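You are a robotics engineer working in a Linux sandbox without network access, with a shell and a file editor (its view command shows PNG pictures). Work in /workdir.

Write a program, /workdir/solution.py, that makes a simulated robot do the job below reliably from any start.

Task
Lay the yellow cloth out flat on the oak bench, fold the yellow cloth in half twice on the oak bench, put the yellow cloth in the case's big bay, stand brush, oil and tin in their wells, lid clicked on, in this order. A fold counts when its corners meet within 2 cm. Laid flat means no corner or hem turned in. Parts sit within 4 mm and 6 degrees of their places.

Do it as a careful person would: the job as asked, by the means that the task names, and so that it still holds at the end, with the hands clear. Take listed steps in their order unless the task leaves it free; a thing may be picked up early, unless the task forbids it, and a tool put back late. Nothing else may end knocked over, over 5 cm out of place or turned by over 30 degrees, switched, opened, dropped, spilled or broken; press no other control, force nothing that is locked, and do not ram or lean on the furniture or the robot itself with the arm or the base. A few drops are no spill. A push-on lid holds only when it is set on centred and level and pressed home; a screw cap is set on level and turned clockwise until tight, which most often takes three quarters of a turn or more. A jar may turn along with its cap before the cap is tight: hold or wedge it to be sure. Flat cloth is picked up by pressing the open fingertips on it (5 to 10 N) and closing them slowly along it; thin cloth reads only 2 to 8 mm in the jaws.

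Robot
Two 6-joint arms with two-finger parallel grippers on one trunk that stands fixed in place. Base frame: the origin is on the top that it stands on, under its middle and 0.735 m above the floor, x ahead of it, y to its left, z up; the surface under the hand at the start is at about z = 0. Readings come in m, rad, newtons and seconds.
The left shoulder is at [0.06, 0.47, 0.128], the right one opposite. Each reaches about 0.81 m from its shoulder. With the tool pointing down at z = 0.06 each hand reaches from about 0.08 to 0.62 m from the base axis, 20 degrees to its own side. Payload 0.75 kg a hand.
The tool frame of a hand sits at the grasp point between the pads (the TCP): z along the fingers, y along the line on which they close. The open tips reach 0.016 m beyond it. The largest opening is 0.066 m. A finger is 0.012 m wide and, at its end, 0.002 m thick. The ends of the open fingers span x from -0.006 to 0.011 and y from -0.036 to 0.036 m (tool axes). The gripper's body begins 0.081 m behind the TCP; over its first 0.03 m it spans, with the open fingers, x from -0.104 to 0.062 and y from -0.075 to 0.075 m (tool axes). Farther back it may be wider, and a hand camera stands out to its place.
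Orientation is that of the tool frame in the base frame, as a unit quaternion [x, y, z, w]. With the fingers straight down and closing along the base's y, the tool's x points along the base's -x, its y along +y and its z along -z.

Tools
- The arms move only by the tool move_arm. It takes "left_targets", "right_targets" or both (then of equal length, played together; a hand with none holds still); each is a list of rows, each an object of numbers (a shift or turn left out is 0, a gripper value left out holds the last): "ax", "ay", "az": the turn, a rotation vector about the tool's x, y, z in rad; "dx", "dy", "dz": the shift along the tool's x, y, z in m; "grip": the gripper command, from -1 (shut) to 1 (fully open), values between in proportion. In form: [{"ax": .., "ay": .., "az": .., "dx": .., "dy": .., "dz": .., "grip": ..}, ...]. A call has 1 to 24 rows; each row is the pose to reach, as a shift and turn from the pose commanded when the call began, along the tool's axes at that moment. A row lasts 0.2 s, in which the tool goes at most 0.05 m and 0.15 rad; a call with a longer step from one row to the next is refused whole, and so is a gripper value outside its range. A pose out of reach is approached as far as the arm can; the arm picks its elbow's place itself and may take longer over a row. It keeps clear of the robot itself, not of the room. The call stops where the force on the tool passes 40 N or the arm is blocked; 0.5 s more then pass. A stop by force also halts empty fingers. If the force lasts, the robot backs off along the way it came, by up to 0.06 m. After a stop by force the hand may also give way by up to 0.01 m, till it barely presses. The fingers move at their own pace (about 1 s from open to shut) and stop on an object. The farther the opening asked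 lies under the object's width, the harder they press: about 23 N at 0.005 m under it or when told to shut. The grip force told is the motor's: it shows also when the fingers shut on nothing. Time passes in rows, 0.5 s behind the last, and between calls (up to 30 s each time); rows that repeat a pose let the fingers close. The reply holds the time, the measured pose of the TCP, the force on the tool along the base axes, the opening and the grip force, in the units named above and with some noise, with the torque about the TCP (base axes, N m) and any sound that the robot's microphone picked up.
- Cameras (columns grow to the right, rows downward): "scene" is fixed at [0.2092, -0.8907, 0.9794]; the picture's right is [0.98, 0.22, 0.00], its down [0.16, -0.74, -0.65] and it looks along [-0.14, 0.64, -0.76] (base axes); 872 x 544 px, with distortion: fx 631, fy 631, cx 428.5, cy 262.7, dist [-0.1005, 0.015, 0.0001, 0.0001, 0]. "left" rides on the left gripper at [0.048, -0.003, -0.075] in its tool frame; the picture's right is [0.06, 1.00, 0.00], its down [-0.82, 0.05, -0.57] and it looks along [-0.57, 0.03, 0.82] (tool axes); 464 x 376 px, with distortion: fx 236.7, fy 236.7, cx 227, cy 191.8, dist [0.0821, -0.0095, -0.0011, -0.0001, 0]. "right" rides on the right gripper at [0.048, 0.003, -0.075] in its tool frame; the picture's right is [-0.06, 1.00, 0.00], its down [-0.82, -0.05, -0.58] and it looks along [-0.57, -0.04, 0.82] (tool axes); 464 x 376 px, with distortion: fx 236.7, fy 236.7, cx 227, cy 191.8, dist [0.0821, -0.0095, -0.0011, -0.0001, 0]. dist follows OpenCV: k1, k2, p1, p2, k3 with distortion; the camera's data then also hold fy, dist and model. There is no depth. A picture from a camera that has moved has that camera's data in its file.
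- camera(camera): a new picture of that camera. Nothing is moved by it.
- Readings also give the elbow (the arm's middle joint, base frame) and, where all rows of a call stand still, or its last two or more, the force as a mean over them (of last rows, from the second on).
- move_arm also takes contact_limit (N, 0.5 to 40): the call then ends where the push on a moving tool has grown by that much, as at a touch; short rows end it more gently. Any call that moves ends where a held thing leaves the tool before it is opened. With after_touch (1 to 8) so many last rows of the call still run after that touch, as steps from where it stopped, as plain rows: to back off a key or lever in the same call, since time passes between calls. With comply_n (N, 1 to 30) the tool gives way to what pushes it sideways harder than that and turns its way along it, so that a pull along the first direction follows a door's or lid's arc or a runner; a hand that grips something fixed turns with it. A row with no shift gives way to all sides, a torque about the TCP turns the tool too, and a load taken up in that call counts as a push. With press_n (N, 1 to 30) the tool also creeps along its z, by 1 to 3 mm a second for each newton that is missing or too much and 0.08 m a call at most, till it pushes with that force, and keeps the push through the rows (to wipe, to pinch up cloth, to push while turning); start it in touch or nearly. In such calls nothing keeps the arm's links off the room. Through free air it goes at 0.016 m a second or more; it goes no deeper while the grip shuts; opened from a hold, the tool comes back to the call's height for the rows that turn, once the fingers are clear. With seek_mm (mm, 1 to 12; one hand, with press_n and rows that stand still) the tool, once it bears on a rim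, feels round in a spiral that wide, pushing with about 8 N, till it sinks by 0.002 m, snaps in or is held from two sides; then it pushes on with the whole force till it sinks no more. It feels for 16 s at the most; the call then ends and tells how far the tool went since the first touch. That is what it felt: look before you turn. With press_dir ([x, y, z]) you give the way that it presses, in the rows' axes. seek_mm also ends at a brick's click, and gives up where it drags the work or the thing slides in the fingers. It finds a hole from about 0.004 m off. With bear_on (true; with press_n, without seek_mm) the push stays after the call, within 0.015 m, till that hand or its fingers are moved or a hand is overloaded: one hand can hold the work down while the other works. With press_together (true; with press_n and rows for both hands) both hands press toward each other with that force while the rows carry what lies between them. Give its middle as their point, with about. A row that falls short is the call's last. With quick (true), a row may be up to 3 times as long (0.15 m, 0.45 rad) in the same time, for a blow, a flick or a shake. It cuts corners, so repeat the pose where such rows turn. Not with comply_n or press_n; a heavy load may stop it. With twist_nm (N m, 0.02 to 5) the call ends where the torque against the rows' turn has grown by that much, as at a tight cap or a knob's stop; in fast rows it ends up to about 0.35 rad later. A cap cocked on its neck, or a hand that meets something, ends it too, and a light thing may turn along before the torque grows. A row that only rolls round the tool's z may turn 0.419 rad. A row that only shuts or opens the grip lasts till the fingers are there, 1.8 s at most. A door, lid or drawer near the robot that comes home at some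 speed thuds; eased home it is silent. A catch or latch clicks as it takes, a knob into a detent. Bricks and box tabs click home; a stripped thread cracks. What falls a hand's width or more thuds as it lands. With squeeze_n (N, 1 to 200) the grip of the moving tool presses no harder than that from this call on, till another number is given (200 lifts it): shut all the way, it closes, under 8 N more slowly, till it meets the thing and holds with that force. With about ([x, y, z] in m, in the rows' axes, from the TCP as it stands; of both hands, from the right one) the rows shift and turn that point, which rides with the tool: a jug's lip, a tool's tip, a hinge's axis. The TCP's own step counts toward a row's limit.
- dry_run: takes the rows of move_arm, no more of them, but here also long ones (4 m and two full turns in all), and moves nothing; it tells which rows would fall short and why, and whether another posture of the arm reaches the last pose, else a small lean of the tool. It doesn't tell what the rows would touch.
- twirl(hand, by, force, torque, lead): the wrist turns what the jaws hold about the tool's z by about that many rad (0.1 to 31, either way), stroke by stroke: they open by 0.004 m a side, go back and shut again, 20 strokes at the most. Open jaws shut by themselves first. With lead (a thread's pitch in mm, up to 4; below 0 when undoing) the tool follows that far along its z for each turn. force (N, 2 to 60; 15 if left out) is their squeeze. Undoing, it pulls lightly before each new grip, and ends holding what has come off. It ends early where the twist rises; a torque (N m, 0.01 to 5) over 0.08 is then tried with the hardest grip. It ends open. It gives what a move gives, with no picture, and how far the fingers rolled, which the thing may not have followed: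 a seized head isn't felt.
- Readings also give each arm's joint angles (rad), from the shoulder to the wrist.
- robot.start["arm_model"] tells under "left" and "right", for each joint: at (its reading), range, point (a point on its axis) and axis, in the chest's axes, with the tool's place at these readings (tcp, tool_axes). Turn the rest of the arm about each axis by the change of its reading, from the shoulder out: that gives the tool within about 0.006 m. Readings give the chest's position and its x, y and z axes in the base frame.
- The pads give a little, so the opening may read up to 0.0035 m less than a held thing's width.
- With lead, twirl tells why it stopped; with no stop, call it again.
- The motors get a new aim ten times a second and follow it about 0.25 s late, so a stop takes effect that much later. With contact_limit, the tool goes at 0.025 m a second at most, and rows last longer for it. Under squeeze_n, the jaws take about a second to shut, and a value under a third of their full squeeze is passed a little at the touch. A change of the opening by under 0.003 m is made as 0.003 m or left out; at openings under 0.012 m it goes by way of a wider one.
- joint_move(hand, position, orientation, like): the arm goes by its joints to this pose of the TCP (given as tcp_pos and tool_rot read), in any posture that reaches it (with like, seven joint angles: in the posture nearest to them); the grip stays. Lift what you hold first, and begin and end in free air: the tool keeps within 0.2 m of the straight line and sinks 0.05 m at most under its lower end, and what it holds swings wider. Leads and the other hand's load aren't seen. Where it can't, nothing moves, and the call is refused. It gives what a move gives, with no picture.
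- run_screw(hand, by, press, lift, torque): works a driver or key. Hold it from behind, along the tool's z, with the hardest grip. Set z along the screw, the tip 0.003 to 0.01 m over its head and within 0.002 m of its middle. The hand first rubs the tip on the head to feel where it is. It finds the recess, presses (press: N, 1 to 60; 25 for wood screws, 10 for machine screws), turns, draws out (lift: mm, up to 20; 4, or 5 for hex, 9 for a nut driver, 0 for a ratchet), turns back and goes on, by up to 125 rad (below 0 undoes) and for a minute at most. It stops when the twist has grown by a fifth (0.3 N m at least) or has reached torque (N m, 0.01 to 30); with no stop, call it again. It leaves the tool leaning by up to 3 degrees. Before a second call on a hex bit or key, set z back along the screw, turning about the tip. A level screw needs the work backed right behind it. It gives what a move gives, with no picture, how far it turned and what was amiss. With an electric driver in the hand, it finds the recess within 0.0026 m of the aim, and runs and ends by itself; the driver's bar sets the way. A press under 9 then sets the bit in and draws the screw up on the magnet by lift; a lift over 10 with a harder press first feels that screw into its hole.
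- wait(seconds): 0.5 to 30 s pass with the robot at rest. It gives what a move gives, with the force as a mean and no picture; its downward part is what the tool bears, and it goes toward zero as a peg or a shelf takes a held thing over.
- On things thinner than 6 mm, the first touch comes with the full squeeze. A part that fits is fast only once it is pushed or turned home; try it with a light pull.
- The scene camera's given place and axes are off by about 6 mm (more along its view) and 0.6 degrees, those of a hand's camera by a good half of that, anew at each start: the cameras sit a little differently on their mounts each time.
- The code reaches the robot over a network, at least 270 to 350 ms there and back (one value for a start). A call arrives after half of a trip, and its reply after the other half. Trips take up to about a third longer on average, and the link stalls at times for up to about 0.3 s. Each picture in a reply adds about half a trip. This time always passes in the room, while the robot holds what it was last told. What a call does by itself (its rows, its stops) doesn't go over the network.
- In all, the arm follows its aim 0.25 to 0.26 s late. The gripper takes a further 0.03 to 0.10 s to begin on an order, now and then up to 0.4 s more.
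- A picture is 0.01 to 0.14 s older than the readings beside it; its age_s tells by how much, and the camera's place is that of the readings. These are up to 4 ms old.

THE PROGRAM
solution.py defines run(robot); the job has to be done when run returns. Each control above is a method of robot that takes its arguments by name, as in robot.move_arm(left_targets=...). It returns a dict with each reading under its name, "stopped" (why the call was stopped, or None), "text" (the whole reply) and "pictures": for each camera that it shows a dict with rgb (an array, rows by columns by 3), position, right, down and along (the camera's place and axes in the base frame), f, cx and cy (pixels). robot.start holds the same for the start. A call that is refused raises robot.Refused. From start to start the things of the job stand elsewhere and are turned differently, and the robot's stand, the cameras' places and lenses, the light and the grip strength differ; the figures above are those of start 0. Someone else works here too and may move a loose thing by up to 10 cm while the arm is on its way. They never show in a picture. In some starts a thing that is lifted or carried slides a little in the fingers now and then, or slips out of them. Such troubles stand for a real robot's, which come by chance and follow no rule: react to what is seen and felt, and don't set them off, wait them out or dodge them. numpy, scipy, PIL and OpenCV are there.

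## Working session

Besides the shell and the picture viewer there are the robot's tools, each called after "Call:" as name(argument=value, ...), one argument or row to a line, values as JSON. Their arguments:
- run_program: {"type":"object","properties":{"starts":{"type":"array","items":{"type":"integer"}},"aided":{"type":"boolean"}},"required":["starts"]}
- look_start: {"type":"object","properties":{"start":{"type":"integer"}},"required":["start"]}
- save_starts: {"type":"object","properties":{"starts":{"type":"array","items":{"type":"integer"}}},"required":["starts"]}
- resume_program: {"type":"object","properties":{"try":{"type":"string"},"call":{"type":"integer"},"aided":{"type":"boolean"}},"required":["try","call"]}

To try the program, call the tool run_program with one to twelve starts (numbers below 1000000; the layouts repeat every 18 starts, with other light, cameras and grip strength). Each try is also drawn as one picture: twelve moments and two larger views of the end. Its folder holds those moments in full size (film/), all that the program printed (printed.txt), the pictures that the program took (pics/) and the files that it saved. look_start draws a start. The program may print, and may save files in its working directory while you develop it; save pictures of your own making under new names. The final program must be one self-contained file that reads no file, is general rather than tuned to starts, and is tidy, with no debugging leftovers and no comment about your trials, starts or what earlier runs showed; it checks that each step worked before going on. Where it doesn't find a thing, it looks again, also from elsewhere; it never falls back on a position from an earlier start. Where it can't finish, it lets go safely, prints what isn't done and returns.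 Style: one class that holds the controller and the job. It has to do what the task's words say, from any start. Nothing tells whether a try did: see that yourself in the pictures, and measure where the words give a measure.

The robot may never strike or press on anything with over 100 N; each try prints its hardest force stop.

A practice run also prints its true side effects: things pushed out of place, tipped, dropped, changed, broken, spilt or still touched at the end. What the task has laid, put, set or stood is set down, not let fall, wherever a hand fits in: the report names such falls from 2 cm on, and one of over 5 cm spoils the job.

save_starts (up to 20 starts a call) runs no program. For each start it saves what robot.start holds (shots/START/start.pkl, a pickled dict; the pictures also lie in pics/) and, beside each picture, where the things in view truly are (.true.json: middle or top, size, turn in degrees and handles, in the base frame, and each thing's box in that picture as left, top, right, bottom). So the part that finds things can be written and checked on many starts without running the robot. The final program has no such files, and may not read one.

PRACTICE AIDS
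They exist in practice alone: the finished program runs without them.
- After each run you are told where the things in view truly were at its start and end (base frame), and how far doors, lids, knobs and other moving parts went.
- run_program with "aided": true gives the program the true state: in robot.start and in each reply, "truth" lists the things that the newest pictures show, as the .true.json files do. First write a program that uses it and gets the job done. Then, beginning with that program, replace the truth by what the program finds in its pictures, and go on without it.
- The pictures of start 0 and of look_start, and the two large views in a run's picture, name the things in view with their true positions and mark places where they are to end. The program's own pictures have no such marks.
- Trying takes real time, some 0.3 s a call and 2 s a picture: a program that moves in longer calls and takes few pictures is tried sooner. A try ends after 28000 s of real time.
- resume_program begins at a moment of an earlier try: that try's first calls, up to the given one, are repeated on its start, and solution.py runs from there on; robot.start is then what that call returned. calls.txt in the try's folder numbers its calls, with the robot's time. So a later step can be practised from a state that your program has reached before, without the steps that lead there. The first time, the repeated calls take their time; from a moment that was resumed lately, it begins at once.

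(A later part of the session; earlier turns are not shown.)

View /workdir/tmp/a.png

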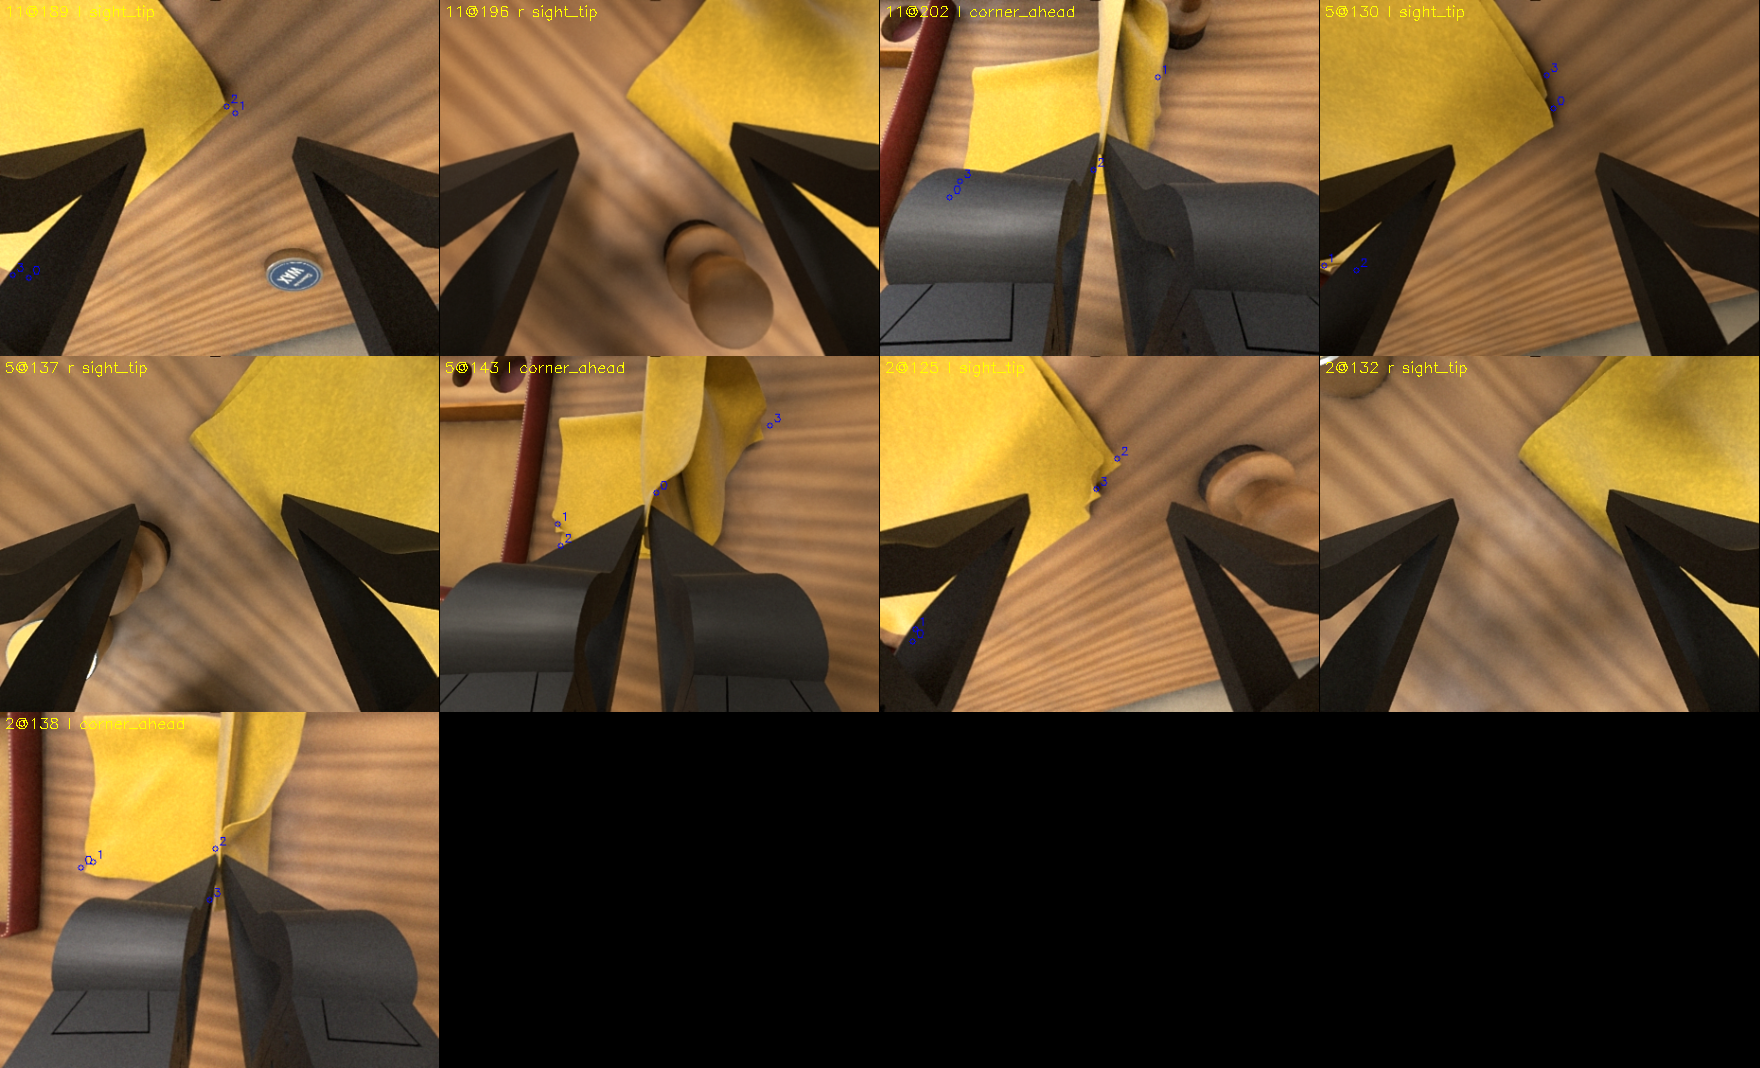

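```bash
cd /workdir/dev; wc -l parts/*; cat parts/00_head.py parts/10_motion.py
```

```text
   289 parts/00_head.py
   334 parts/10_motion.py
   281 parts/20_calib.py
   108 parts/30_cloth_see.py
   309 parts/40_cloth_do.py
   163 parts/45_fold.py
   146 parts/50_things_see.py
   274 parts/60_things_do.py
    33 parts/90_work.py
  1937 total
"""Lay out and fold the cloth, then pack cloth, brush, oil and tin into the care case.

The joint readings are off by some degrees, so the program first calibrates both arms and all
cameras on the case. From then on every pose is the true pose of the middle between the fingertips.
"""
from itertools import combinations, product
from types import SimpleNamespace

import cv2
import numpy as np
from scipy.ndimage import gaussian_filter1d, map_coordinates, minimum_filter1d
from scipy.optimize import least_squares
from scipy.spatial.transform import Rotation

HANDS = ("left", "right")
UP = np.array([0.0, 0.0, 1.0])

# The robot.
TIP = np.array([0.003, 0.0, 0.016])  # middle between the fingertips, tool frame
OPEN = 0.066
FINGERS_DOWN = np.diag([-1.0, 1.0, -1.0])
VIEW_ANGLE = 0.38  # between the fingers' direction and the camera's best line of sight
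ELBOW_LIMIT = 0.555  # the bench stands in a corner: an elbow's y stays under this
# Balls (x, y, z, radius; from the fingertips, tool axes) that enclose a gripper.
GRIPPER = np.array([[0, 0, -0.014, 0.018], [0.047, 0, -0.098, 0.018], [-0.085, 0, -0.125, 0.034], [-0.04, 0, -0.135, 0.025],
                    [0, 0, -0.16, 0.04], [0, 0, -0.215, 0.045]]
                   + [[0, side * y, z, radius] for side in (1, -1) for y, z, radius in
                      ((0.022, -0.04, 0.026), (0.03, -0.075, 0.027), (0.052, -0.108, 0.028), (0.018, -0.112, 0.033))])
MAST_RADIUS = 0.05  # the trunk's mast stands on the origin
SHOULDERS = {"left": np.array([0.06, 0.47]), "right": np.array([0.06, -0.47])}
# Spread of an arm's errors: joint offsets, base shift, turn and shift of the camera on its mount.
ARM_SPREAD = np.r_[np.radians([2, 1, 1, 3, 2, 2]), [0.005] * 3, [0.007] * 3, [0.004] * 3]
SCENE_SPREAD = np.r_[[0.012] * 3, [0.008] * 3]

# The bench.
BACK_WALL = 0.61
BENCH_MIDDLE, BENCH_HALF = np.array([0.19, 0.03]), np.array([0.35, 0.57])  # of the part where things may stand
# Where (x, y, yaw) the left hand looks for the things from; the right one's places are mirrored.
LOOKOUTS = ((0.25, 0.25, -1.6), (0.25, 0.2, 1.6), (0.3, 0.35, 0.8), (0.25, 0.1, 0.8), (0.35, 0.4, -2.8), (0.15, 0.25, -2.8),
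            (0.25, 0.2, -2.0), (0.3, 0.35, 0.4), (0.35, 0.15, -0.8))
STORE_SPOTS = [np.array(spot) for spot in product(np.arange(0.28, 0.49, 0.025), (0.4, 0.45, 0.5))]
RELAY_SPOTS = ((0.22, -0.02), (0.3, 0.0), (0.2, 0.06), (0.3, 0.05))  # which both hands reach

# The case in its own frame: x points from the wells to the big bay.
CASE_HALF = (0.158, 0.114)
CASE_WALL, CASE_RIM, CASE_FLOOR, CASE_BLOCK = 0.004, 0.031, 0.004, 0.020
BAY_MIDDLE, BAY_HALF = np.array([0.047, 0.0, CASE_FLOOR]), np.array([0.107, 0.11])
WELLS = {"brush": (-0.1115, -0.068, 0.022), "oil": (-0.1115, -0.005, 0.016), "tin": (-0.1115, 0.065, 0.027)}

# The things: radius, height, and the height and width at which the fingertips take them. They are known by their level rims:
# height, radius, the arc that shows (rad, to both sides of the camera) and the tone inside. `base` shows when they are held.
THINGS = {"tin": SimpleNamespace(radius=0.026, height=0.025, hold=0.017, width=0.052,
                                 rims=((0.025, 0.0244, 0.1, 1.45, "wax"), (0.025, 0.0244, 1.7, 3.05, "wax")),
                                 base=((0.0, 0.026, 0.05, 0.9, "bright"),)),
          "lid": SimpleNamespace(radius=0.0285, height=0.012, hold=0.004, width=0.057,
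                                 rims=((0.012, 0.0281, 0.1, 1.45, "blue"), (0.012, 0.0281, 1.7, 3.05, "blue")),
                                 base=((0.012, 0.0281, 0.05, 1.0, "blue"),)),
          "oil": SimpleNamespace(radius=0.015, height=0.080, hold=0.035, width=0.030,
                                 rims=((0.08, 0.009, 1.3, 3.05, "grey"), (0.05, 0.0147, 1.2, 1.9, "amber")),
                                 base=((0.0, 0.015, 0.05, 0.9, "yellow"),)),
          "brush": SimpleNamespace(radius=0.021, height=0.064, hold=0.04, width=0.027,
                                   rims=((0.0157, 0.021, 0.05, 0.6, "wood"), (0.0157, 0.021, 0.6, 1.1, "wood"),
                                         (0.0, 0.0208, 0.05, 1.0, "bristle")),
                                   base=((0.0157, 0.021, 0.05, 0.9, "bright"),))}
LID_SEAT = 0.016  # of the lid's lower rim over the tin's foot, once it has clicked

# The cloth.
LAYER, PRESSED_LAYER = 0.002, 0.00115  # its thickness
ROUNDS = 14  # of spreading and folding, at the most
CLOTH_SPOT = np.array([0.29, 0.04])  # the middle of the bench, where both hands reach
MAP_RANGE = ((-0.1, 0.63), (-0.42, 0.48))  # of the bench, mapped at 1 mm
# Hand positions (x, z) that lay hanging cloth down toward the robot and away from it; the hem is dragged straight first.
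LAY_NEAR = ((0.55, 0.335), (0.52, 0.3), (0.39, 0.25), (0.31, 0.19), (0.225, 0.09), (0.18, 0.03), (0.165, 0.012))
LAY_FAR = ((0.11, 0.335), (0.125, 0.3), (0.25, 0.252), (0.32, 0.19), (0.405, 0.09), (0.45, 0.025), (0.475, 0.011))
CORNER_SPOTS = (-0.008, 0.006, 0.02)  # where a released corner is pressed flat, outward of the pinch
# The folds: their direction, the layers held, the hands' senses, and how far the left hand ends behind and inside the corner beneath.
FOLDS = (SimpleNamespace(way=0.0, layers=1, senses=(-1, 1), opening=0.042, inset=(0.029, 0.016), apart=0.3),
         SimpleNamespace(way=-np.pi / 2, layers=2, senses=(1, -1), opening=0.042, inset=(0.028, 0.018), apart=0.55))
# How far the carried corners are from their goal, and how high, as they come down.
FOLD_ARC = ((0.139, 0.12), (0.094, 0.11), (0.062, 0.09), (0.034, 0.062), (0.006, 0.036))
TURNING_POINT = 0.128  # x to which the flat cloth is drawn before its first fold
NIP = 0.0


class Unfinished(Exception):
    """A step could not be done."""


def turn(vector):
    """Rotation matrix of a rotation vector."""
    return cv2.Rodrigues(np.asarray(vector, float))[0]


def turn_of(matrix):
    """Rotation vector of a rotation matrix."""
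    return Rotation.from_matrix(matrix).as_rotvec()


def about_y(angle):
    c, s = np.cos(angle), np.sin(angle)
    return np.array([[c, 0, s], [0, 1, 0], [-s, 0, c]])


def about_z(angle):
    c, s = np.cos(angle), np.sin(angle)
    return np.array([[c, -s, 0], [s, c, 0], [0, 0, 1]])


def unit(vector):
    vector = np.asarray(vector, float)
    return vector / (np.linalg.norm(vector, axis=-1, keepdims=True) + 1e-12)


def norm(vector):
    return np.linalg.norm(vector, axis=-1)


def heading(vector):
    return float(np.arctan2(vector[1], vector[0]))


def along(angle):
    return np.array([np.cos(angle), np.sin(angle)])


def wrap(angle):
    return (angle + np.pi) % (2 * np.pi) - np.pi


def at(xy, z):
    return np.array([xy[0], xy[1], z], float)


def hand_down(yaw, lean=(0.0, 0.0)):
    """Fingers down and closing across `yaw`, which the camera faces; `lean` tips them that way (rad)."""
    return turn([lean[1], -lean[0], 0.0]) @ about_z(yaw) @ FINGERS_DOWN


def hand_viewing(tip, target, yaw):
    """A hand at `tip` whose camera has `target` in the clear part of its picture, short of the fingers."""
    way = np.asarray(target) - tip
    aside = VIEW_ANGLE - np.arctan2(0.048, norm(way) + 0.091)
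    return hand_down(yaw, unit(way[:2]) * np.arctan2(norm(way[:2]), -way[2])) @ about_y(aside)


def project(view, points):
    """Pixels at which a view shows points of the base frame."""
    local = (np.asarray(points, float) - view.pos) @ view.rot
    depth = np.maximum(local[..., 2], 1e-3)
    x, y = local[..., 0] / depth, local[..., 1] / depth
    r2 = np.minimum(x * x + y * y, 3.0)
    k1, k2, p1, p2, k3 = view.dist
    radial = 1 + r2 * (k1 + r2 * (k2 + r2 * k3))
    u = x * radial + 2 * p1 * x * y + p2 * (r2 + 2 * x * x)
    v = y * radial + 2 * p2 * x * y + p1 * (r2 + 2 * y * y)
    return np.stack([view.lens[0, 0] * u + view.lens[0, 2], view.lens[1, 1] * v + view.lens[1, 2]], -1)


def on_plane(view, pixels, z):
    """Points at height z that a view shows at these pixels."""
    flat = cv2.undistortPoints(np.asarray(pixels, float).reshape(-1, 1, 2), view.lens, view.dist).reshape(-1, 2)
    rays = np.c_[flat, np.ones(len(flat))] @ view.rot.T
    return view.pos + rays * ((z - view.pos[2]) / np.minimum(rays[:, 2], -1e-3))[:, None]


def sample(image, pixels, outside=0.0):
    return map_coordinates(image, [pixels[..., 1], pixels[..., 0]], order=1, cval=outside, output=np.float32)


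def in_picture(view, pixels, margin=3):
    height, width = view.rgb.shape[:2]
    return ((pixels > margin) & (pixels < [width - 1 - margin, height - 1 - margin])).all(-1)


def grid(x_range, y_range, step, z):
    """Points of a level plane as an array [ix, iy, 3]."""
    x, y = np.meshgrid(np.arange(*x_range, step), np.arange(*y_range, step), indexing="ij")
    return np.stack([x, y, np.full_like(x, z)], -1)


def around(point, reach, step):
    """Level points in a square round a point."""
    span = (-reach, reach + step / 2)
    return point + grid(span, span, step, 0.0).reshape(-1, 3)


def ramp(values, zero, one):
    return np.clip((values - zero) / (one - zero), 0, 1)


def disc(radius):
    return cv2.getStructuringElement(cv2.MORPH_ELLIPSE, (2 * radius + 1, 2 * radius + 1))


def edge_line(start, end, outward, count):
    """Points along a straight edge, its direction there, and the way to its outer side."""
    points = np.linspace(start, end, count)
    return np.stack([points, np.tile(unit(np.subtract(end, start)), (count, 1)), np.tile(outward, (count, 1))])


def edge_ring(middle, radius, count):
    """The same for a level circle."""
    angles = np.linspace(0, 2 * np.pi, count, endpoint=False)
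    outward = np.c_[np.cos(angles), np.sin(angles), np.zeros(count)]
    return np.stack([middle + radius * outward, np.cross(UP, outward), outward])


def find_edges(view, edges, image, reach, least, gate=None):
    """Where `image` rises most toward the outer side of each model edge point, within `reach` pixels.

    Returns which points were found, their pixels and the edge normals in the picture.
    """
    points, tangents, outward = edges
    pixels = project(view, points)
    ways = unit(project(view, points + 1e-3 * tangents) - pixels)
    normals = np.c_[-ways[:, 1], ways[:, 0]]
    normals *= np.sign(((project(view, points + 1e-3 * outward) - pixels) * normals).sum(1))[:, None]
    steps = np.arange(-reach, reach + 0.1, 0.5)
    across = normals[:, None]
    spots = pixels[:, None] + across * steps[:, None]
    rise = (sample(image, spots + across) - sample(image, spots - across)) * in_picture(view, spots)
    if gate is not None:
        rise *= gate(spots, across)
    rows, best = np.arange(len(points)), rise.argmax(1)
    inner = np.clip(best, 1, len(steps) - 2)
    before, peak, after = (rise[rows, inner + k] for k in (-1, 0, 1))
    shift = steps[inner] + 0.5 * np.clip(0.5 * (before - after) / np.minimum(before - 2 * peak + after, -1e-6), -1, 1)
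    found = (best == inner) & (peak > least) & (before > 0) & (after > 0) & ((points - view.pos) @ view.rot[:, 2] > 0.02)
    return found, pixels + normals * shift[:, None], normals


def balls(tip, rotation):
    return tip + GRIPPER[:, :3] @ rotation.T


def hands_gap(one, another):
    """Clear distance between two grippers at these poses."""
    return (norm(balls(*one)[:, None] - balls(*another)) - GRIPPER[:, 3] - GRIPPER[:, 3:]).min()


def room_gap(tip, rotation):
    """Clear distance of a gripper from the mast, the shoulders and the wall behind the bench."""
    middles = balls(tip, rotation)
    body = tip + rotation @ [-0.021, 0.0, -0.11]
    local = (np.array([at(shoulder, min(body[2], 0.19)) for shoulder in SHOULDERS.values()]) - body) @ rotation
    return min((np.minimum(norm(middles[:, :2]) - MAST_RADIUS, BACK_WALL - middles[:, 0]) - GRIPPER[:, 3]).min(),
               norm(np.maximum(np.abs(local) - [0.083, 0.075, 0.015], 0.0)).min() - 0.062)


def finger_points(tip, rotation, opening):
    """Points on the outer sides of the fingers."""
    outline = np.array([[x, side * (opening / 2 + y), z] for side in (1, -1) for x in (-0.006, 0.006)
                        for y, z in ((0.002, 0.0), (0.014, -0.011), (0.026, -0.021), (0.036, -0.03), (0.045, -0.038))])
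    return tip + outline @ rotation.T


def other(hand):
    return HANDS[hand == "left"]


def map_points(cells):
    """Base-frame x, y of (row, column) cells of the bench's map."""
    return np.asarray(cells) * 0.001 + [MAP_RANGE[0][0], MAP_RANGE[1][0]]


def resample(outline, step=0.001):
    """A closed outline with evenly spaced points."""
    closed = np.vstack([outline, outline[:1]])
    run = np.r_[0, np.cumsum(norm(np.diff(closed, axis=0)))]
    even = np.arange(0, run[-1], step)
    return np.c_[np.interp(even, run, closed[:, 0]), np.interp(even, run, closed[:, 1])]


def tip_angles(outline, reach):
    """Inner angle at each point of an anticlockwise outline, between the points `reach` steps before and after."""
    ahead, behind = np.roll(outline, -reach, 0) - outline, np.roll(outline, reach, 0) - outline
    return np.arctan2(cross(ahead, behind), (ahead * behind).sum(1)) % (2 * np.pi)


def cloth_tip(point, inward, layers=1, pointed=True, score=0.0, opening=0.042):
    """A place on the cloth's outline to pinch at, with the outer finger coming down `outside` beyond it."""
    return SimpleNamespace(point=point, inward=inward, layers=layers, pointed=pointed, score=score,
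                           opening=opening, outside=0.01)


def cross(a, b):
    return a[..., 0] * b[..., 1] - a[..., 1] * b[..., 0]


class Job:
    """The controller and the job."""

    def __init__(self, robot):
        self.robot = robot
        self.reading = robot.start
        self.arms = {hand: self.describe_arm(hand) for hand in HANDS}
        self.errors = {"left": np.zeros(15), "right": np.zeros(15), "scene": np.zeros(6)}
        self.sightings = []
        self.wood = {}
        self.case = None
        self.places = {}
        self.feet = {}
        self.packed = []
        self.heap = None
        self.retry = False
        self.heard = ""
        self.done = []
        self.missed = []
        self.chance = np.random.default_rng(0)
        self.last_round = SimpleNamespace(points=[], edge=False, area=0.0)
        self.floor = dict.fromkeys(HANDS, 0.0)

    # ------------------------------------------------------------------ kinematics

    def describe_arm(self, hand):
        """Link sizes, joint ranges, camera mount and command state of one arm."""
        model = self.robot.start["arm_model"][hand]
        points = np.array(model["point"])
        sense = np.sign(model["axis"][0][2])
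        upper = points[3] - points[1]
        crank = np.arcsin(upper[:2] @ along(sense * model["at"][0]) / norm(upper)) - model["at"][1]
< truncated lines 333-371 >
..., 1)), np.arctan2(rest[2, 1], -rest[2, 0])])

    def true_tool(self, hand, angles, errors):
        position, rotation = self.forward(hand, angles + errors[:6])
        return position + errors[6:9], rotation

    def pose(self, hand):
        """True pose of the fingertips."""
        position, rotation = self.true_tool(hand, self.inverse(hand, *self.read_tool(hand)), self.errors[hand])
        return position + rotation @ TIP, rotation

    def angles_for(self, hand, tip, rotation):
        """Joint readings at which the fingertips truly have this pose."""
        errors = self.errors[hand]
        return self.inverse(hand, tip - rotation @ TIP - errors[6:9], rotation) - errors[:6]

    def slack(self, hand, tip, rotation):
        """How far (rad) this pose keeps the joints from their ends, the arm from a stretch, the elbow from the room."""
        arm = self.arms[hand]
        angles = self.angles_for(hand, tip, rotation)
        elbow = arm.shoulder[1] + arm.links[0] * np.sin(angles[0]) * np.sin(angles[1])
        return min((angles - arm.limits[:, 0]).min(), (arm.limits[:, 1] - angles).min(),
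                   angles[2] - 0.3, angles[4] - 0.2, 1.7 - abs(angles[3]), (ELBOW_LIMIT - elbow) / arm.links[0] + 0.05)

    def reachable(self, hand, tip, rotation, margin=0.1):
        """This rotation, leant to or from the shoulder as far as the arm needs it to hold the fingertips there."""
        axis = np.cross(unit(at(np.asarray(tip)[:2] - SHOULDERS[hand], 0.0)), UP)
        best = (-np.inf, rotation)
        for lean, side in product(np.arange(0, 1.0, 0.05), (1, -1)):
            leant = turn(side * lean * axis) @ rotation
            best = max(best, (self.slack(hand, tip, leant), leant), key=lambda entry: entry[0])
            if best[0] > margin:
                break
        return best[1]

    def upright(self, hand, tip, yaw, lean=(0.0, 0.0)):
        """Fingers as nearly down as the arm can hold them there."""
        return self.reachable(hand, tip, hand_down(yaw, lean))

    def opening(self, hand):
        return self.reading[f"{hand}_opening"]

    # ------------------------------------------------------------------ motion

    def call(self, control, **arguments):
        reply = getattr(self.robot, control)(**arguments)
        if "left_tcp_pos" in reply:
            self.reading = reply
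            self.heard += reply["text"].partition("heard:")[2]
        return reply

    def between(self, hand, start, end, count):
        """`count` poses on the straight way from one pose to another; big turns follow the joints."""
        first, last = self.angles_for(hand, *start), self.angles_for(hand, *end)
        change = turn_of(start[1].T @ end[1])
        poses = []
        for share in np.arange(1, count + 1) / count:
            if abs(last[5] - first[5]) > 2.0 or norm(change) > 2.0:
                rotation = self.true_tool(hand, first + share * (last - first), self.errors[hand])[1]
            else:
                rotation = start[1] @ turn(share * change)
            poses.append((start[0] + share * (end[0] - start[0]), rotation))
        return poses

    def rows_needed(self, hand, start, end, step):
        rotations = [start[1]] + [rotation for _, rotation in self.between(hand, start, end, 6)]
        sweep = 6 * max(norm(turn_of(a.T @ b)) for a, b in zip(rotations, rotations[1:]))
        return max(1, int(np.ceil(max(norm(end[0] - start[0]) / step, sweep / 0.125))))

    def command_for(self, hand, angles, before):
        """Pose to command so that the soft joints, coming from `before`, end at `angles`."""
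        arm = self.arms[hand]
        arm.drift = np.clip(arm.drift + (angles - before) / 0.004, -1, 1)
        out = np.sin(angles[1])
        sag = np.array([0, 0.013 + 0.014 * out, 0.007, 0, 0, 0])
        friction = np.array([0.002, 0.011 + 0.007 * out, 0.005, 0.001, 0.002, 0.002])
        return self.forward(hand, angles - sag + friction * arm.drift)

    def move(self, ways, step=0.04, free=True, **options):
        """Take the hands together through waypoints: {hand: [(tip, rotation[, opening]), ...]}.

        `free` says that nothing holds the hands back (or along which axes): what they end off by is fed into the next move.
        Returns why the move stopped early, or None.
        """
        poses = {hand: [self.pose(hand)] for hand in ways}
        openings = {hand: [] for hand in ways}
        for points in zip(*ways.values()):
            ends = {hand: (np.asarray(point[0], float), point[1]) for hand, point in zip(ways, points)}
            count = max(self.rows_needed(hand, poses[hand][-1], ends[hand], step) for hand in ways)
            for hand, point in zip(ways, points):
                poses[hand] += self.between(hand, poses[hand][-1], ends[hand], count)
                openings[hand] += [point[2] if len(point) > 2 else None] * count
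        commands = {}
        for hand in ways:
            angles = [self.angles_for(hand, *pose) for pose in poses[hand]]
            commands[hand] = [(*self.command_for(hand, now, before), opening)
                              for before, now, opening in zip(angles, angles[1:], openings[hand])]
            self.arms[hand].goal = poses[hand][-1]
        stopped = self.send(commands, **options)
        if not stopped:
            for hand in ways:
                arm = self.arms[hand]
                off = (self.pose(hand)[0] - arm.goal[0]) * free
                if norm(off) < 0.03:
                    arm.command = (arm.command[0] + 0.7 * off, arm.command[1])
        return stopped

    def send(self, commands, **options):
        """Play commanded TCP poses {hand: [(position, rotation, opening), ...]} as rows of move_arm."""
        rows = {hand: [] for hand in commands}
        last = {hand: self.arms[hand].command for hand in commands}
        for targets in zip(*commands.values()):
            changes = {hand: (target[0] - last[hand][0], turn_of(last[hand][1].T @ target[1]))
                       for hand, target in zip(commands, targets)}
            count = max(int(max(norm(shift) / 0.048, norm(spin) / 0.145)) + 1 for shift, spin in changes.values())
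            for hand, target in zip(commands, targets):
                shift, spin = changes[hand]
                rows[hand] += [(last[hand][0] + shift * k / count, last[hand][1] @ turn(spin * k / count), target[2])
                               for k in range(1, count + 1)]
                last[hand] = target[:2]
        total = len(next(iter(rows.values())))
        size = int(np.ceil(total / np.ceil(total / 22)))
        for first in range(0, total, size):
            part = {hand: rows[hand][first:first + size] for hand in rows}
            reply = self.call("move_arm", **options,
                              **{f"{hand}_targets": [self.row(hand, *row) for row in part[hand]] for hand in part})
            for hand in part:
                self.track_command(hand, part[hand], reply)
            if reply["stopped"] or "hand out of reach" in reply["text"]:
                return reply["stopped"] or "out of reach"
        return None

    def row(self, hand, position, rotation, opening):
        origin, axes = self.arms[hand].command
        values = np.r_[axes.T @ (position - origin), turn_of(axes.T @ rotation)]
        row = dict(zip(("dx", "dy", "dz", "ax", "ay", "az"), values.tolist()))
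        if opening is not None:
            row["grip"] = float(np.clip(2 * opening / OPEN - 1, -1, 1))
        return row

    def track_command(self, hand, rows, reply):
        """Keep track of the commanded pose, which the readings do not tell."""
        arm = self.arms[hand]
        if f"{hand} hand out of reach" in reply["text"]:
            arm.command = self.read_tool(hand)
        elif reply["stopped"]:
            position, rotation = self.read_tool(hand)
            corners = [arm.command] + [row[:2] for row in rows]
            passed = [(a[0] + share * (b[0] - a[0]), a[1] @ turn(share * turn_of(a[1].T @ b[1])))
                      for a, b in zip(corners, corners[1:]) for share in np.linspace(0, 1, 9)]
            nearest = min(passed, key=lambda pose: norm(pose[0] - position) + 0.1 * norm(turn_of(pose[1].T @ rotation)))
            arm.command = nearest if norm(nearest[0] - position) < 0.02 else (position, rotation)
        else:
            arm.command = rows[-1][:2]

    def go(self, hand, *points, **options):
        """One hand through waypoints."""
        return self.move({hand: list(points)}, **options)

    def route(self, hand, start, end, height):
        """Waypoints from one pose to another: up to `height`, round the shoulder, and down."""
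        shoulder = SHOULDERS[hand]
        ways = [tip[:2] - shoulder for tip, _ in (start, end)]
        first, last = (np.array([norm(way), heading(way), max(tip[2], height)]) for way, (tip, _) in zip(ways, (start, end)))
        count = max(1, int(np.ceil(max(norm(ways[1] - ways[0]) / 0.12, abs(last[1] - first[1]) / 0.35))))
        points = []
        for (radius, angle, z), (_, turned) in zip(np.linspace(first, last, count + 1),
                                                   [start] + self.between(hand, start, end, count)):
            point = at(shoulder + radius * along(angle), z)
            points.append((point, self.reachable(hand, point, turned, 0.05)))
        return points[int(start[0][2] > height - 0.005):len(points) - int(end[0][2] > height - 0.005)] + [end]

    def clearance(self, points, spare=None):
        """Least distance of points from the case, the heap of cloth and the things on the bench, but for `spare`.

        A fourth column makes the points balls of that radius.
        """
        points, radii = points[:, :3], points[:, 3:].sum(1)
        gaps = [np.maximum(norm(points[:, :2] - foot[:2]) - THINGS[name].radius, points[:, 2] - foot[2] - THINGS[name].height) - radii
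                for name, foot in self.feet.items() if name != spare and (name, spare) != ("tin", "lid")]
        if self.case is not None:
            local = np.abs((points - at(self.case, 0.0)) @ about_z(self.case[2]))
            outside = (local[:, :2] - CASE_HALF).max(1)
            gaps.append(np.minimum(np.maximum(np.abs(outside + CASE_WALL / 2) - CASE_WALL / 2, points[:, 2] - CASE_RIM),
                                   np.maximum(outside, points[:, 2] - CASE_FLOOR)) - radii)
        if self.heap is not None:
            cells = (points[:, :2] - map_points((0, 0))) * 1000
            gaps.append(np.maximum(np.maximum(sample(self.heap, cells[:, ::-1], 1.0), points[:, 2] - 0.035) - radii, 0.002))
        return min((gap.min() for gap in gaps), default=1.0)

    def things_gap(self, tip, rotation, opening, spare=None):
        """The clearance of a gripper."""
        return min(self.clearance(np.c_[balls(tip, rotation), GRIPPER[:, 3]][1:], spare),
                   self.clearance(finger_points(tip, rotation, opening), spare))

    def way_gap(self, hand, points):
        """Least clearance of a hand, once under way, along these waypoints."""
        there = self.pose(other(hand))
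        poses = [self.pose(hand)]
        for point in points:
            poses += self.between(hand, poses[-1], point, 3)
        return min(min(hands_gap(pose, there) - 0.01, room_gap(*pose), self.things_gap(*pose, OPEN),
                       self.slack(hand, *pose) + 0.01) for pose in poses[1:])

    def travel(self, hand, tip, rotation, opening=None, height=0.14, **options):
        """One hand to a pose, over whatever stands on the bench and round the other hand."""
        start, end = self.pose(hand), (np.asarray(tip, float), rotation)
        way = self.route(hand, start, end, height)
        gap = self.way_gap(hand, way)
        wanted = min(0.012, self.way_gap(hand, [start]), hands_gap(end, self.pose(other(hand))) - 0.01,
                     room_gap(*end), self.things_gap(*end, OPEN)) - 0.003
        for reach, rise, angle in product((0.07, 0.14), (0.02, 0.1), np.arange(8) * np.pi / 4):
            if gap >= wanted:
                break
            shift = at(reach * along(angle), rise)
            leave, arrive = (start[0] + shift, start[1]), (end[0] + shift, end[1])
            for detour in ([leave] + self.route(hand, leave, end, height), self.route(hand, start, arrive, height) + [end]):
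                gap, way = max((gap, way), (self.way_gap(hand, detour), detour), key=lambda entry: entry[0])
        if gap < wanted:
            self.note("tight way", hand, round(gap, 3), start[0], end[0], np.min([[hands_gap(p, self.pose(other(hand))), room_gap(*p), self.things_gap(*p, OPEN), self.slack(hand, *p)] for p in way], axis=0), self.angles_for(hand, *start), self.angles_for(hand, *end))
        return self.go(hand, *[(*point, opening) for point in way], **options)

    def settle(self, *hands, within=0.001, tries=3):
        """Trim the hands onto their goals."""
        for _ in range(tries):
            off = [hand for hand in hands if norm(self.pose(hand)[0] - self.arms[hand].goal[0]) > within]
            if not off:
                return
            self.move({hand: [self.arms[hand].goal] for hand in off})

    def descend(self, hand, depth, step=0.002, push=3.5, trimmed=0.0):
        """Lower a hand from its goal in small steps until it bears with this force, or lags as if it did.

        For the first `trimmed` metres it is steered sideways too.
        """
        tip, rotation = self.arms[hand].goal
        forces, lags = [], []
        for drop in np.arange(step, depth + step / 2, step):
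            stopped = self.go(hand, (tip - drop * UP, rotation), free=np.array([1, 1, 0]) * (drop < trimmed))
            forces.append(self.reading[f"{hand}_force"][2])
            lags.append(self.pose(hand)[0][2] - tip[2] + drop)
            friction = np.clip(np.median(forces[:3]), 4.5, 12.0)
            if stopped or forces[-1] > friction + push or lags[-1] > min(lags) + 0.0008 * push:
                break
        self.note("descend", hand, np.round(forces, 0), np.round(np.array(lags) * 1000, 1)[-4:], self.pose(hand)[0])

    def set_jaws(self, hands, openings, **options):
        """Run the jaws through these openings while the hands keep their commanded poses."""
        return self.send({hand: [(*self.arms[hand].command, opening) for opening in openings] for hand in hands},
                         **options)

    def sync(self, hand):
        """Make the commanded pose known by a joint move to where the hand is."""
        arm = self.arms[hand]
        position, rotation = self.read_tool(hand)
        joints = np.insert((self.inverse(hand, position, rotation) - arm.zero) * arm.signs, 2, 0.0)
        try:
            self.call("joint_move", hand=hand, position=position.tolist(),
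                      orientation=Rotation.from_matrix(rotation).as_quat().tolist(), like=joints.tolist())
        except self.robot.Refused:
            pass
        arm.command = (position, rotation)
        arm.goal = self.pose(hand)
```

```bash
cd /workdir/dev; cat parts/45_fold.py parts/90_work.py
```

```text
    # ------------------------------------------------------------------ folding

    def plan_fold(self, fold, box):
        """How the hands take two corners of the cloth, and the corners that these are to meet; or None."""
        way, left = along(fold.way), along(fold.way + np.pi / 2)
        taken, goals = ([np.argmax(box.corners @ (end * way + side * left)) for side in (1, -1)] for end in (-1, 1))
        forward = box.corners[goals].mean(0) - box.corners[taken].mean(0)
        if norm(forward) < 0.28:
            return None
        plans = []
        for skews in product((0.0, 0.2, 0.4), repeat=2):
            bites = self.plan_bites([cloth_tip(box.tips[k], heading(forward) - side * (np.pi / 4 - skew), fold.layers,
                                               opening=fold.opening)
                                     for k, side, skew in zip(taken, (1, -1), skews)], fold.senses)
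            if bites:
                plans.append((bites.cost + 0.8 * sum(skews), bites))
        if not plans:
            return None
        bites = min(plans, key=lambda plan: plan[0])[1]
        self.note("PLAN", [(round(b.yaw, 2), b.tilt, round(b.inward, 2)) for b in (bites.left, bites.right)])
        return SimpleNamespace(bites=bites, goals=box.corners[goals], forward=unit(forward))

    def corner_ahead(self, hand, guess, outward, z):
        """The corner of the cloth that this hand sees on the bench near `guess`, pointing `outward`; or None."""
        view = self.look(hand)
        cloth = self.map_cloth([view], z)
        near = cloth and norm(cloth.outline - guess) < 0.06
        if cloth is None or not near.any():
            return None
        k = np.where(near, cloth.outline @ outward, -np.inf).argmax()
        ring = project(view, edge_ring(at(cloth.outline[k], z), 0.006, 12)[0])
        seen = in_picture(view, ring).all() and sample(view.robot, ring).max() < 0.5
        self.note("corner", hand, cloth.outline[k], (cloth.outline[k] - guess).round(3), seen, tip_angles(cloth.outline, 14)[k].round(2))
        return cloth.outline[k] if seen and tip_angles(cloth.outline, 14)[k] < 2.5 else None

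    def fold(self, fold, plan):
        """Carry two corners over to the opposite ones and lay them down there; says whether they were held all the way.

        The cloth turns over on the way, so the jaws turn to let it trail from their other side.
        """
        if not self.take(plan.bites):
            return False
        self.C("taken")
        bites, goals, forward = {"left": plan.bites.left, "right": plan.bites.right}, plan.goals, plan.forward
        start, edge = (bites["left"].grip + bites["right"].grip) / 2, bites["left"].grip - bites["right"].grip
        span = norm(edge) + 0.013

        def carry(stops, lean=0.0, apart=0.0, **options):
            left = along(heading(forward) + np.pi / 2)
            self.move_pair(*[self.pair(middle, span, z, {
                hand: bite.yaw + wrap(heading(forward) - heading(plan.forward))
                - 2 * share * wrap(bite.inward - heading(plan.forward)) for hand, bite in bites.items()},
                heading(left), lean * forward, apart)
                for middle, z, share in stops], **options)
            self.C(f"carry {self.pose('left')[0].round(3)} {self.pose('right')[0].round(3)}")

        def landing():
            left = along(heading(forward) + np.pi / 2)
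            corner = goals[0] if fold.layers > 1 else goals.mean(0) + (span / 2 + fold.inset[1]) * left
            return corner - fold.inset[0] * forward - (fold.inset[1] + span / 2) * left

        if fold.layers == 1:
            back = start + (TURNING_POINT - start[0]) / forward[0] * forward
            carry([(start, 0.04, 0.0), ((start + back) / 2, 0.1, 0.3), (back, 0.15, 0.5)], step=0.015)
            goals = goals + (back + 0.195 * forward - goals.mean(0)) @ forward * forward
        else:
            carry([(start + 0.02 * forward, 0.035, 0.0), (start + 0.06 * forward, 0.075, 0.2)], step=0.015)
        carry([(landing() - FOLD_ARC[0][0] * forward, FOLD_ARC[0][1], 0.5)], lean=0.2, apart=fold.apart, step=0.015)
        left = along(heading(forward) + np.pi / 2)
        seen = [self.corner_ahead(hand, goal, forward + side * left, LAYER * fold.layers)
                for hand, goal, side in zip(HANDS, goals, (1, -1))]
        shifts = [corner - goal for corner, goal in zip(seen, goals) if corner is not None]
        goals = goals + (shifts if shifts else 0.0)
        if fold.layers == 1:
            forward = along(heading(goals[0] - goals[1]) - np.pi / 2)
        for (short, z), share, lean, apart in zip(FOLD_ARC, (0.6, 0.9, 1.0, 1.0, 1.0), (-0.45, -0.35, -0.15, 0.0, 0.0), (1.0, 0.7, 0.3, 0.0, 0.0)):
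            carry([(landing() - short * forward, z, share)], lean, apart * fold.apart, step=0.012)
        carry([(landing(), 0.009 + 2 * LAYER * fold.layers, 1.0)], step=0.008)
        self.settle(*HANDS, within=0.0015, tries=2)
        self.gaps('down'); self.st('left'); self.st('right'); self.pic('left', 'down'); self.pic('right', 'down')
        held = self.holds_cloth(*HANDS)
        self.let_go_flat({hand: unit(forward + side * left) for hand, side in zip(HANDS, (1, -1))}, 2 * fold.layers)
        self.gaps('folded')
        return held

    def count_folds(self, cloth, box):
        """How often the cloth lies folded, going by its outline; None unless it is flat or neatly folded."""
        if box is None:
            return None
        short, long = sorted((box.sides[::2], box.sides[1::2]), key=sum)
        if short.min() > 0.29 and cloth.area > 0.089 and box.bulge < 0.012:
            return 0 if (box.blunt < np.where(box.points < 2.05, 0.028, 0.016)).all() else None
        if long.min() > 0.29 and 0.135 < short.min() and short.max() < 0.175 and box.bulge < 0.014:
            return 1
        if box.sides.min() > 0.13 and box.sides.max() < 0.185 and box.bulge < 0.02:
            return 2
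        return None

    def pack_cloth(self):
        """Lay the cloth flat, fold it twice and put it in the bay, starting over where a step has gone wrong."""
        made, spot = None, None
        for _ in range(ROUNDS):
            cloth = self.survey_cloth(spot, 0.003 + LAYER * (made or 0))
            box = self.fit_box(cloth)
            seen = self.count_folds(cloth, box)
            self.state_log(cloth, box, seen, made)
            made = seen if seen in (0, made) else None
            if made == 2:
                self.find_case()
                if self.stow(box):
                    if self.lies_in_bay():
                        return
                    made, spot = None, None
                continue
            plan = None if made is None else self.plan_fold(FOLDS[made], box)
            if plan:
                fold = FOLDS[made]
                made += self.fold(fold, plan)
                self.last_round = SimpleNamespace(points=[], edge=False, area=0.0)
                spot = (self.pose("left")[0] + self.pose("right")[0])[:2] / 2 - 0.07 * plan.forward
                continue
            plan = self.choose_spread(cloth)
            self.maps[-1]["tips"] = plan and plan.tips
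            if plan is None or self.ground(np.c_[cloth.outline, 0 * cloth.outline[:, 0]]).mean() > 0.3 * CASE_BLOCK:
                self.fetch(cloth)
            else:
                self.spread(cloth, plan)
            made, spot = None, CLOTH_SPOT
        raise Unfinished("the cloth could not be laid flat, folded and put in the bay")

    def stow(self, box):
        """Draw the folded cloth by the middle of its right edge over the case's wall into the bay; says whether it took it."""
        hand = "right"
        far, near = (box.corners[np.argmax(box.corners @ way)] for way in ([1, -1], [-1, -1]))
        inward = heading(far - near) + np.pi / 2
        bite = self.plan_bite(hand, cloth_tip((far + near) / 2, inward, layers=4, pointed=False, opening=0.056), -1)
        self.park("left")
        if bite is None or not self.pinch(hand, bite):
            self.let_go(hand)
            return False
        self.go(hand, (at(bite.grip + 0.015 * along(inward), 0.055), bite.rotation), step=0.015)
        self.gaps('raised')
        self.left_behind(hand, bite)
        start, goal = bite.grip, self.from_case(BAY_MIDDLE + [0.0, -0.036, 0.0])[:2]
        swing = wrap(self.case[2] + np.pi / 2 - inward)
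        tips = [(at(start + [min(1, 2 * share), share] * (goal - start), z), min(1, 2 * share))
                for share, z in ((0.1, 0.06), (0.5, 0.06), (0.75, 0.055), (0.92, 0.04), (1.0, 0.024))]
        self.go(hand, *[(tip, self.upright(hand, tip, bite.yaw + share * swing)) for tip, share in tips], step=0.012)
        self.gaps('in')
        self.let_go_flat({hand: along(inward + swing + np.pi)}, 4, (0.0, 0.02), CASE_FLOOR)
        self.gaps('bay')
        return True

    def lies_in_bay(self):
        """Look whether the cloth lies folded between the bay's walls."""
        cloth = self.map_cloth([self.find_case()], 0.012)
        if cloth is None:
            return False
        local = (cloth.outline - self.case[:2]) @ about_z(self.case[2])[:2, :2]
        box = self.fit_box(cloth)
        self.state_log(cloth, box, self.count_folds(cloth, box), 'bay')
        self.note("bay margin", (BAY_HALF - np.abs(local - BAY_MIDDLE[:2]).max(0)))
        return (np.abs(local - BAY_MIDDLE[:2]) < BAY_HALF).all() and self.count_folds(cloth, box) == 2

    # ------------------------------------------------------------------ the job

    def clear_hands(self):
        """Set down whatever the hands still hold, and take them out of the way."""
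        for hand in HANDS:
            tip, rotation = self.pose(hand)
            if self.reading[f"{hand}_grip_force"] > 5 and self.opening(hand) > 0.0005:
                self.go(hand, (at(tip, min(tip[2], 0.07)), rotation), step=0.01, contact_limit=15)
                self.descend(hand, 0.07)
                self.let_go(hand)
        self.park(*HANDS)

    def work(self):
        to_do = ["cloth", "brush", "oil", "tin", "lid"]
        try:
            self.cal()
            self.find(*THINGS)
            self.clear_bench()
            self.ck('cleared')
            self.pack_cloth()
            to_do.remove("cloth")
            self.ck('cloth')
            for name in to_do[:]:
                self.pack(name)
                to_do.remove(name)
        except (Unfinished, self.robot.Refused) as trouble:
            print(f"Stopped: {trouble}. Not packed: {', '.join(to_do)}.")
        self.clear_hands()


def run(robot):
    Job(robot).work()
```

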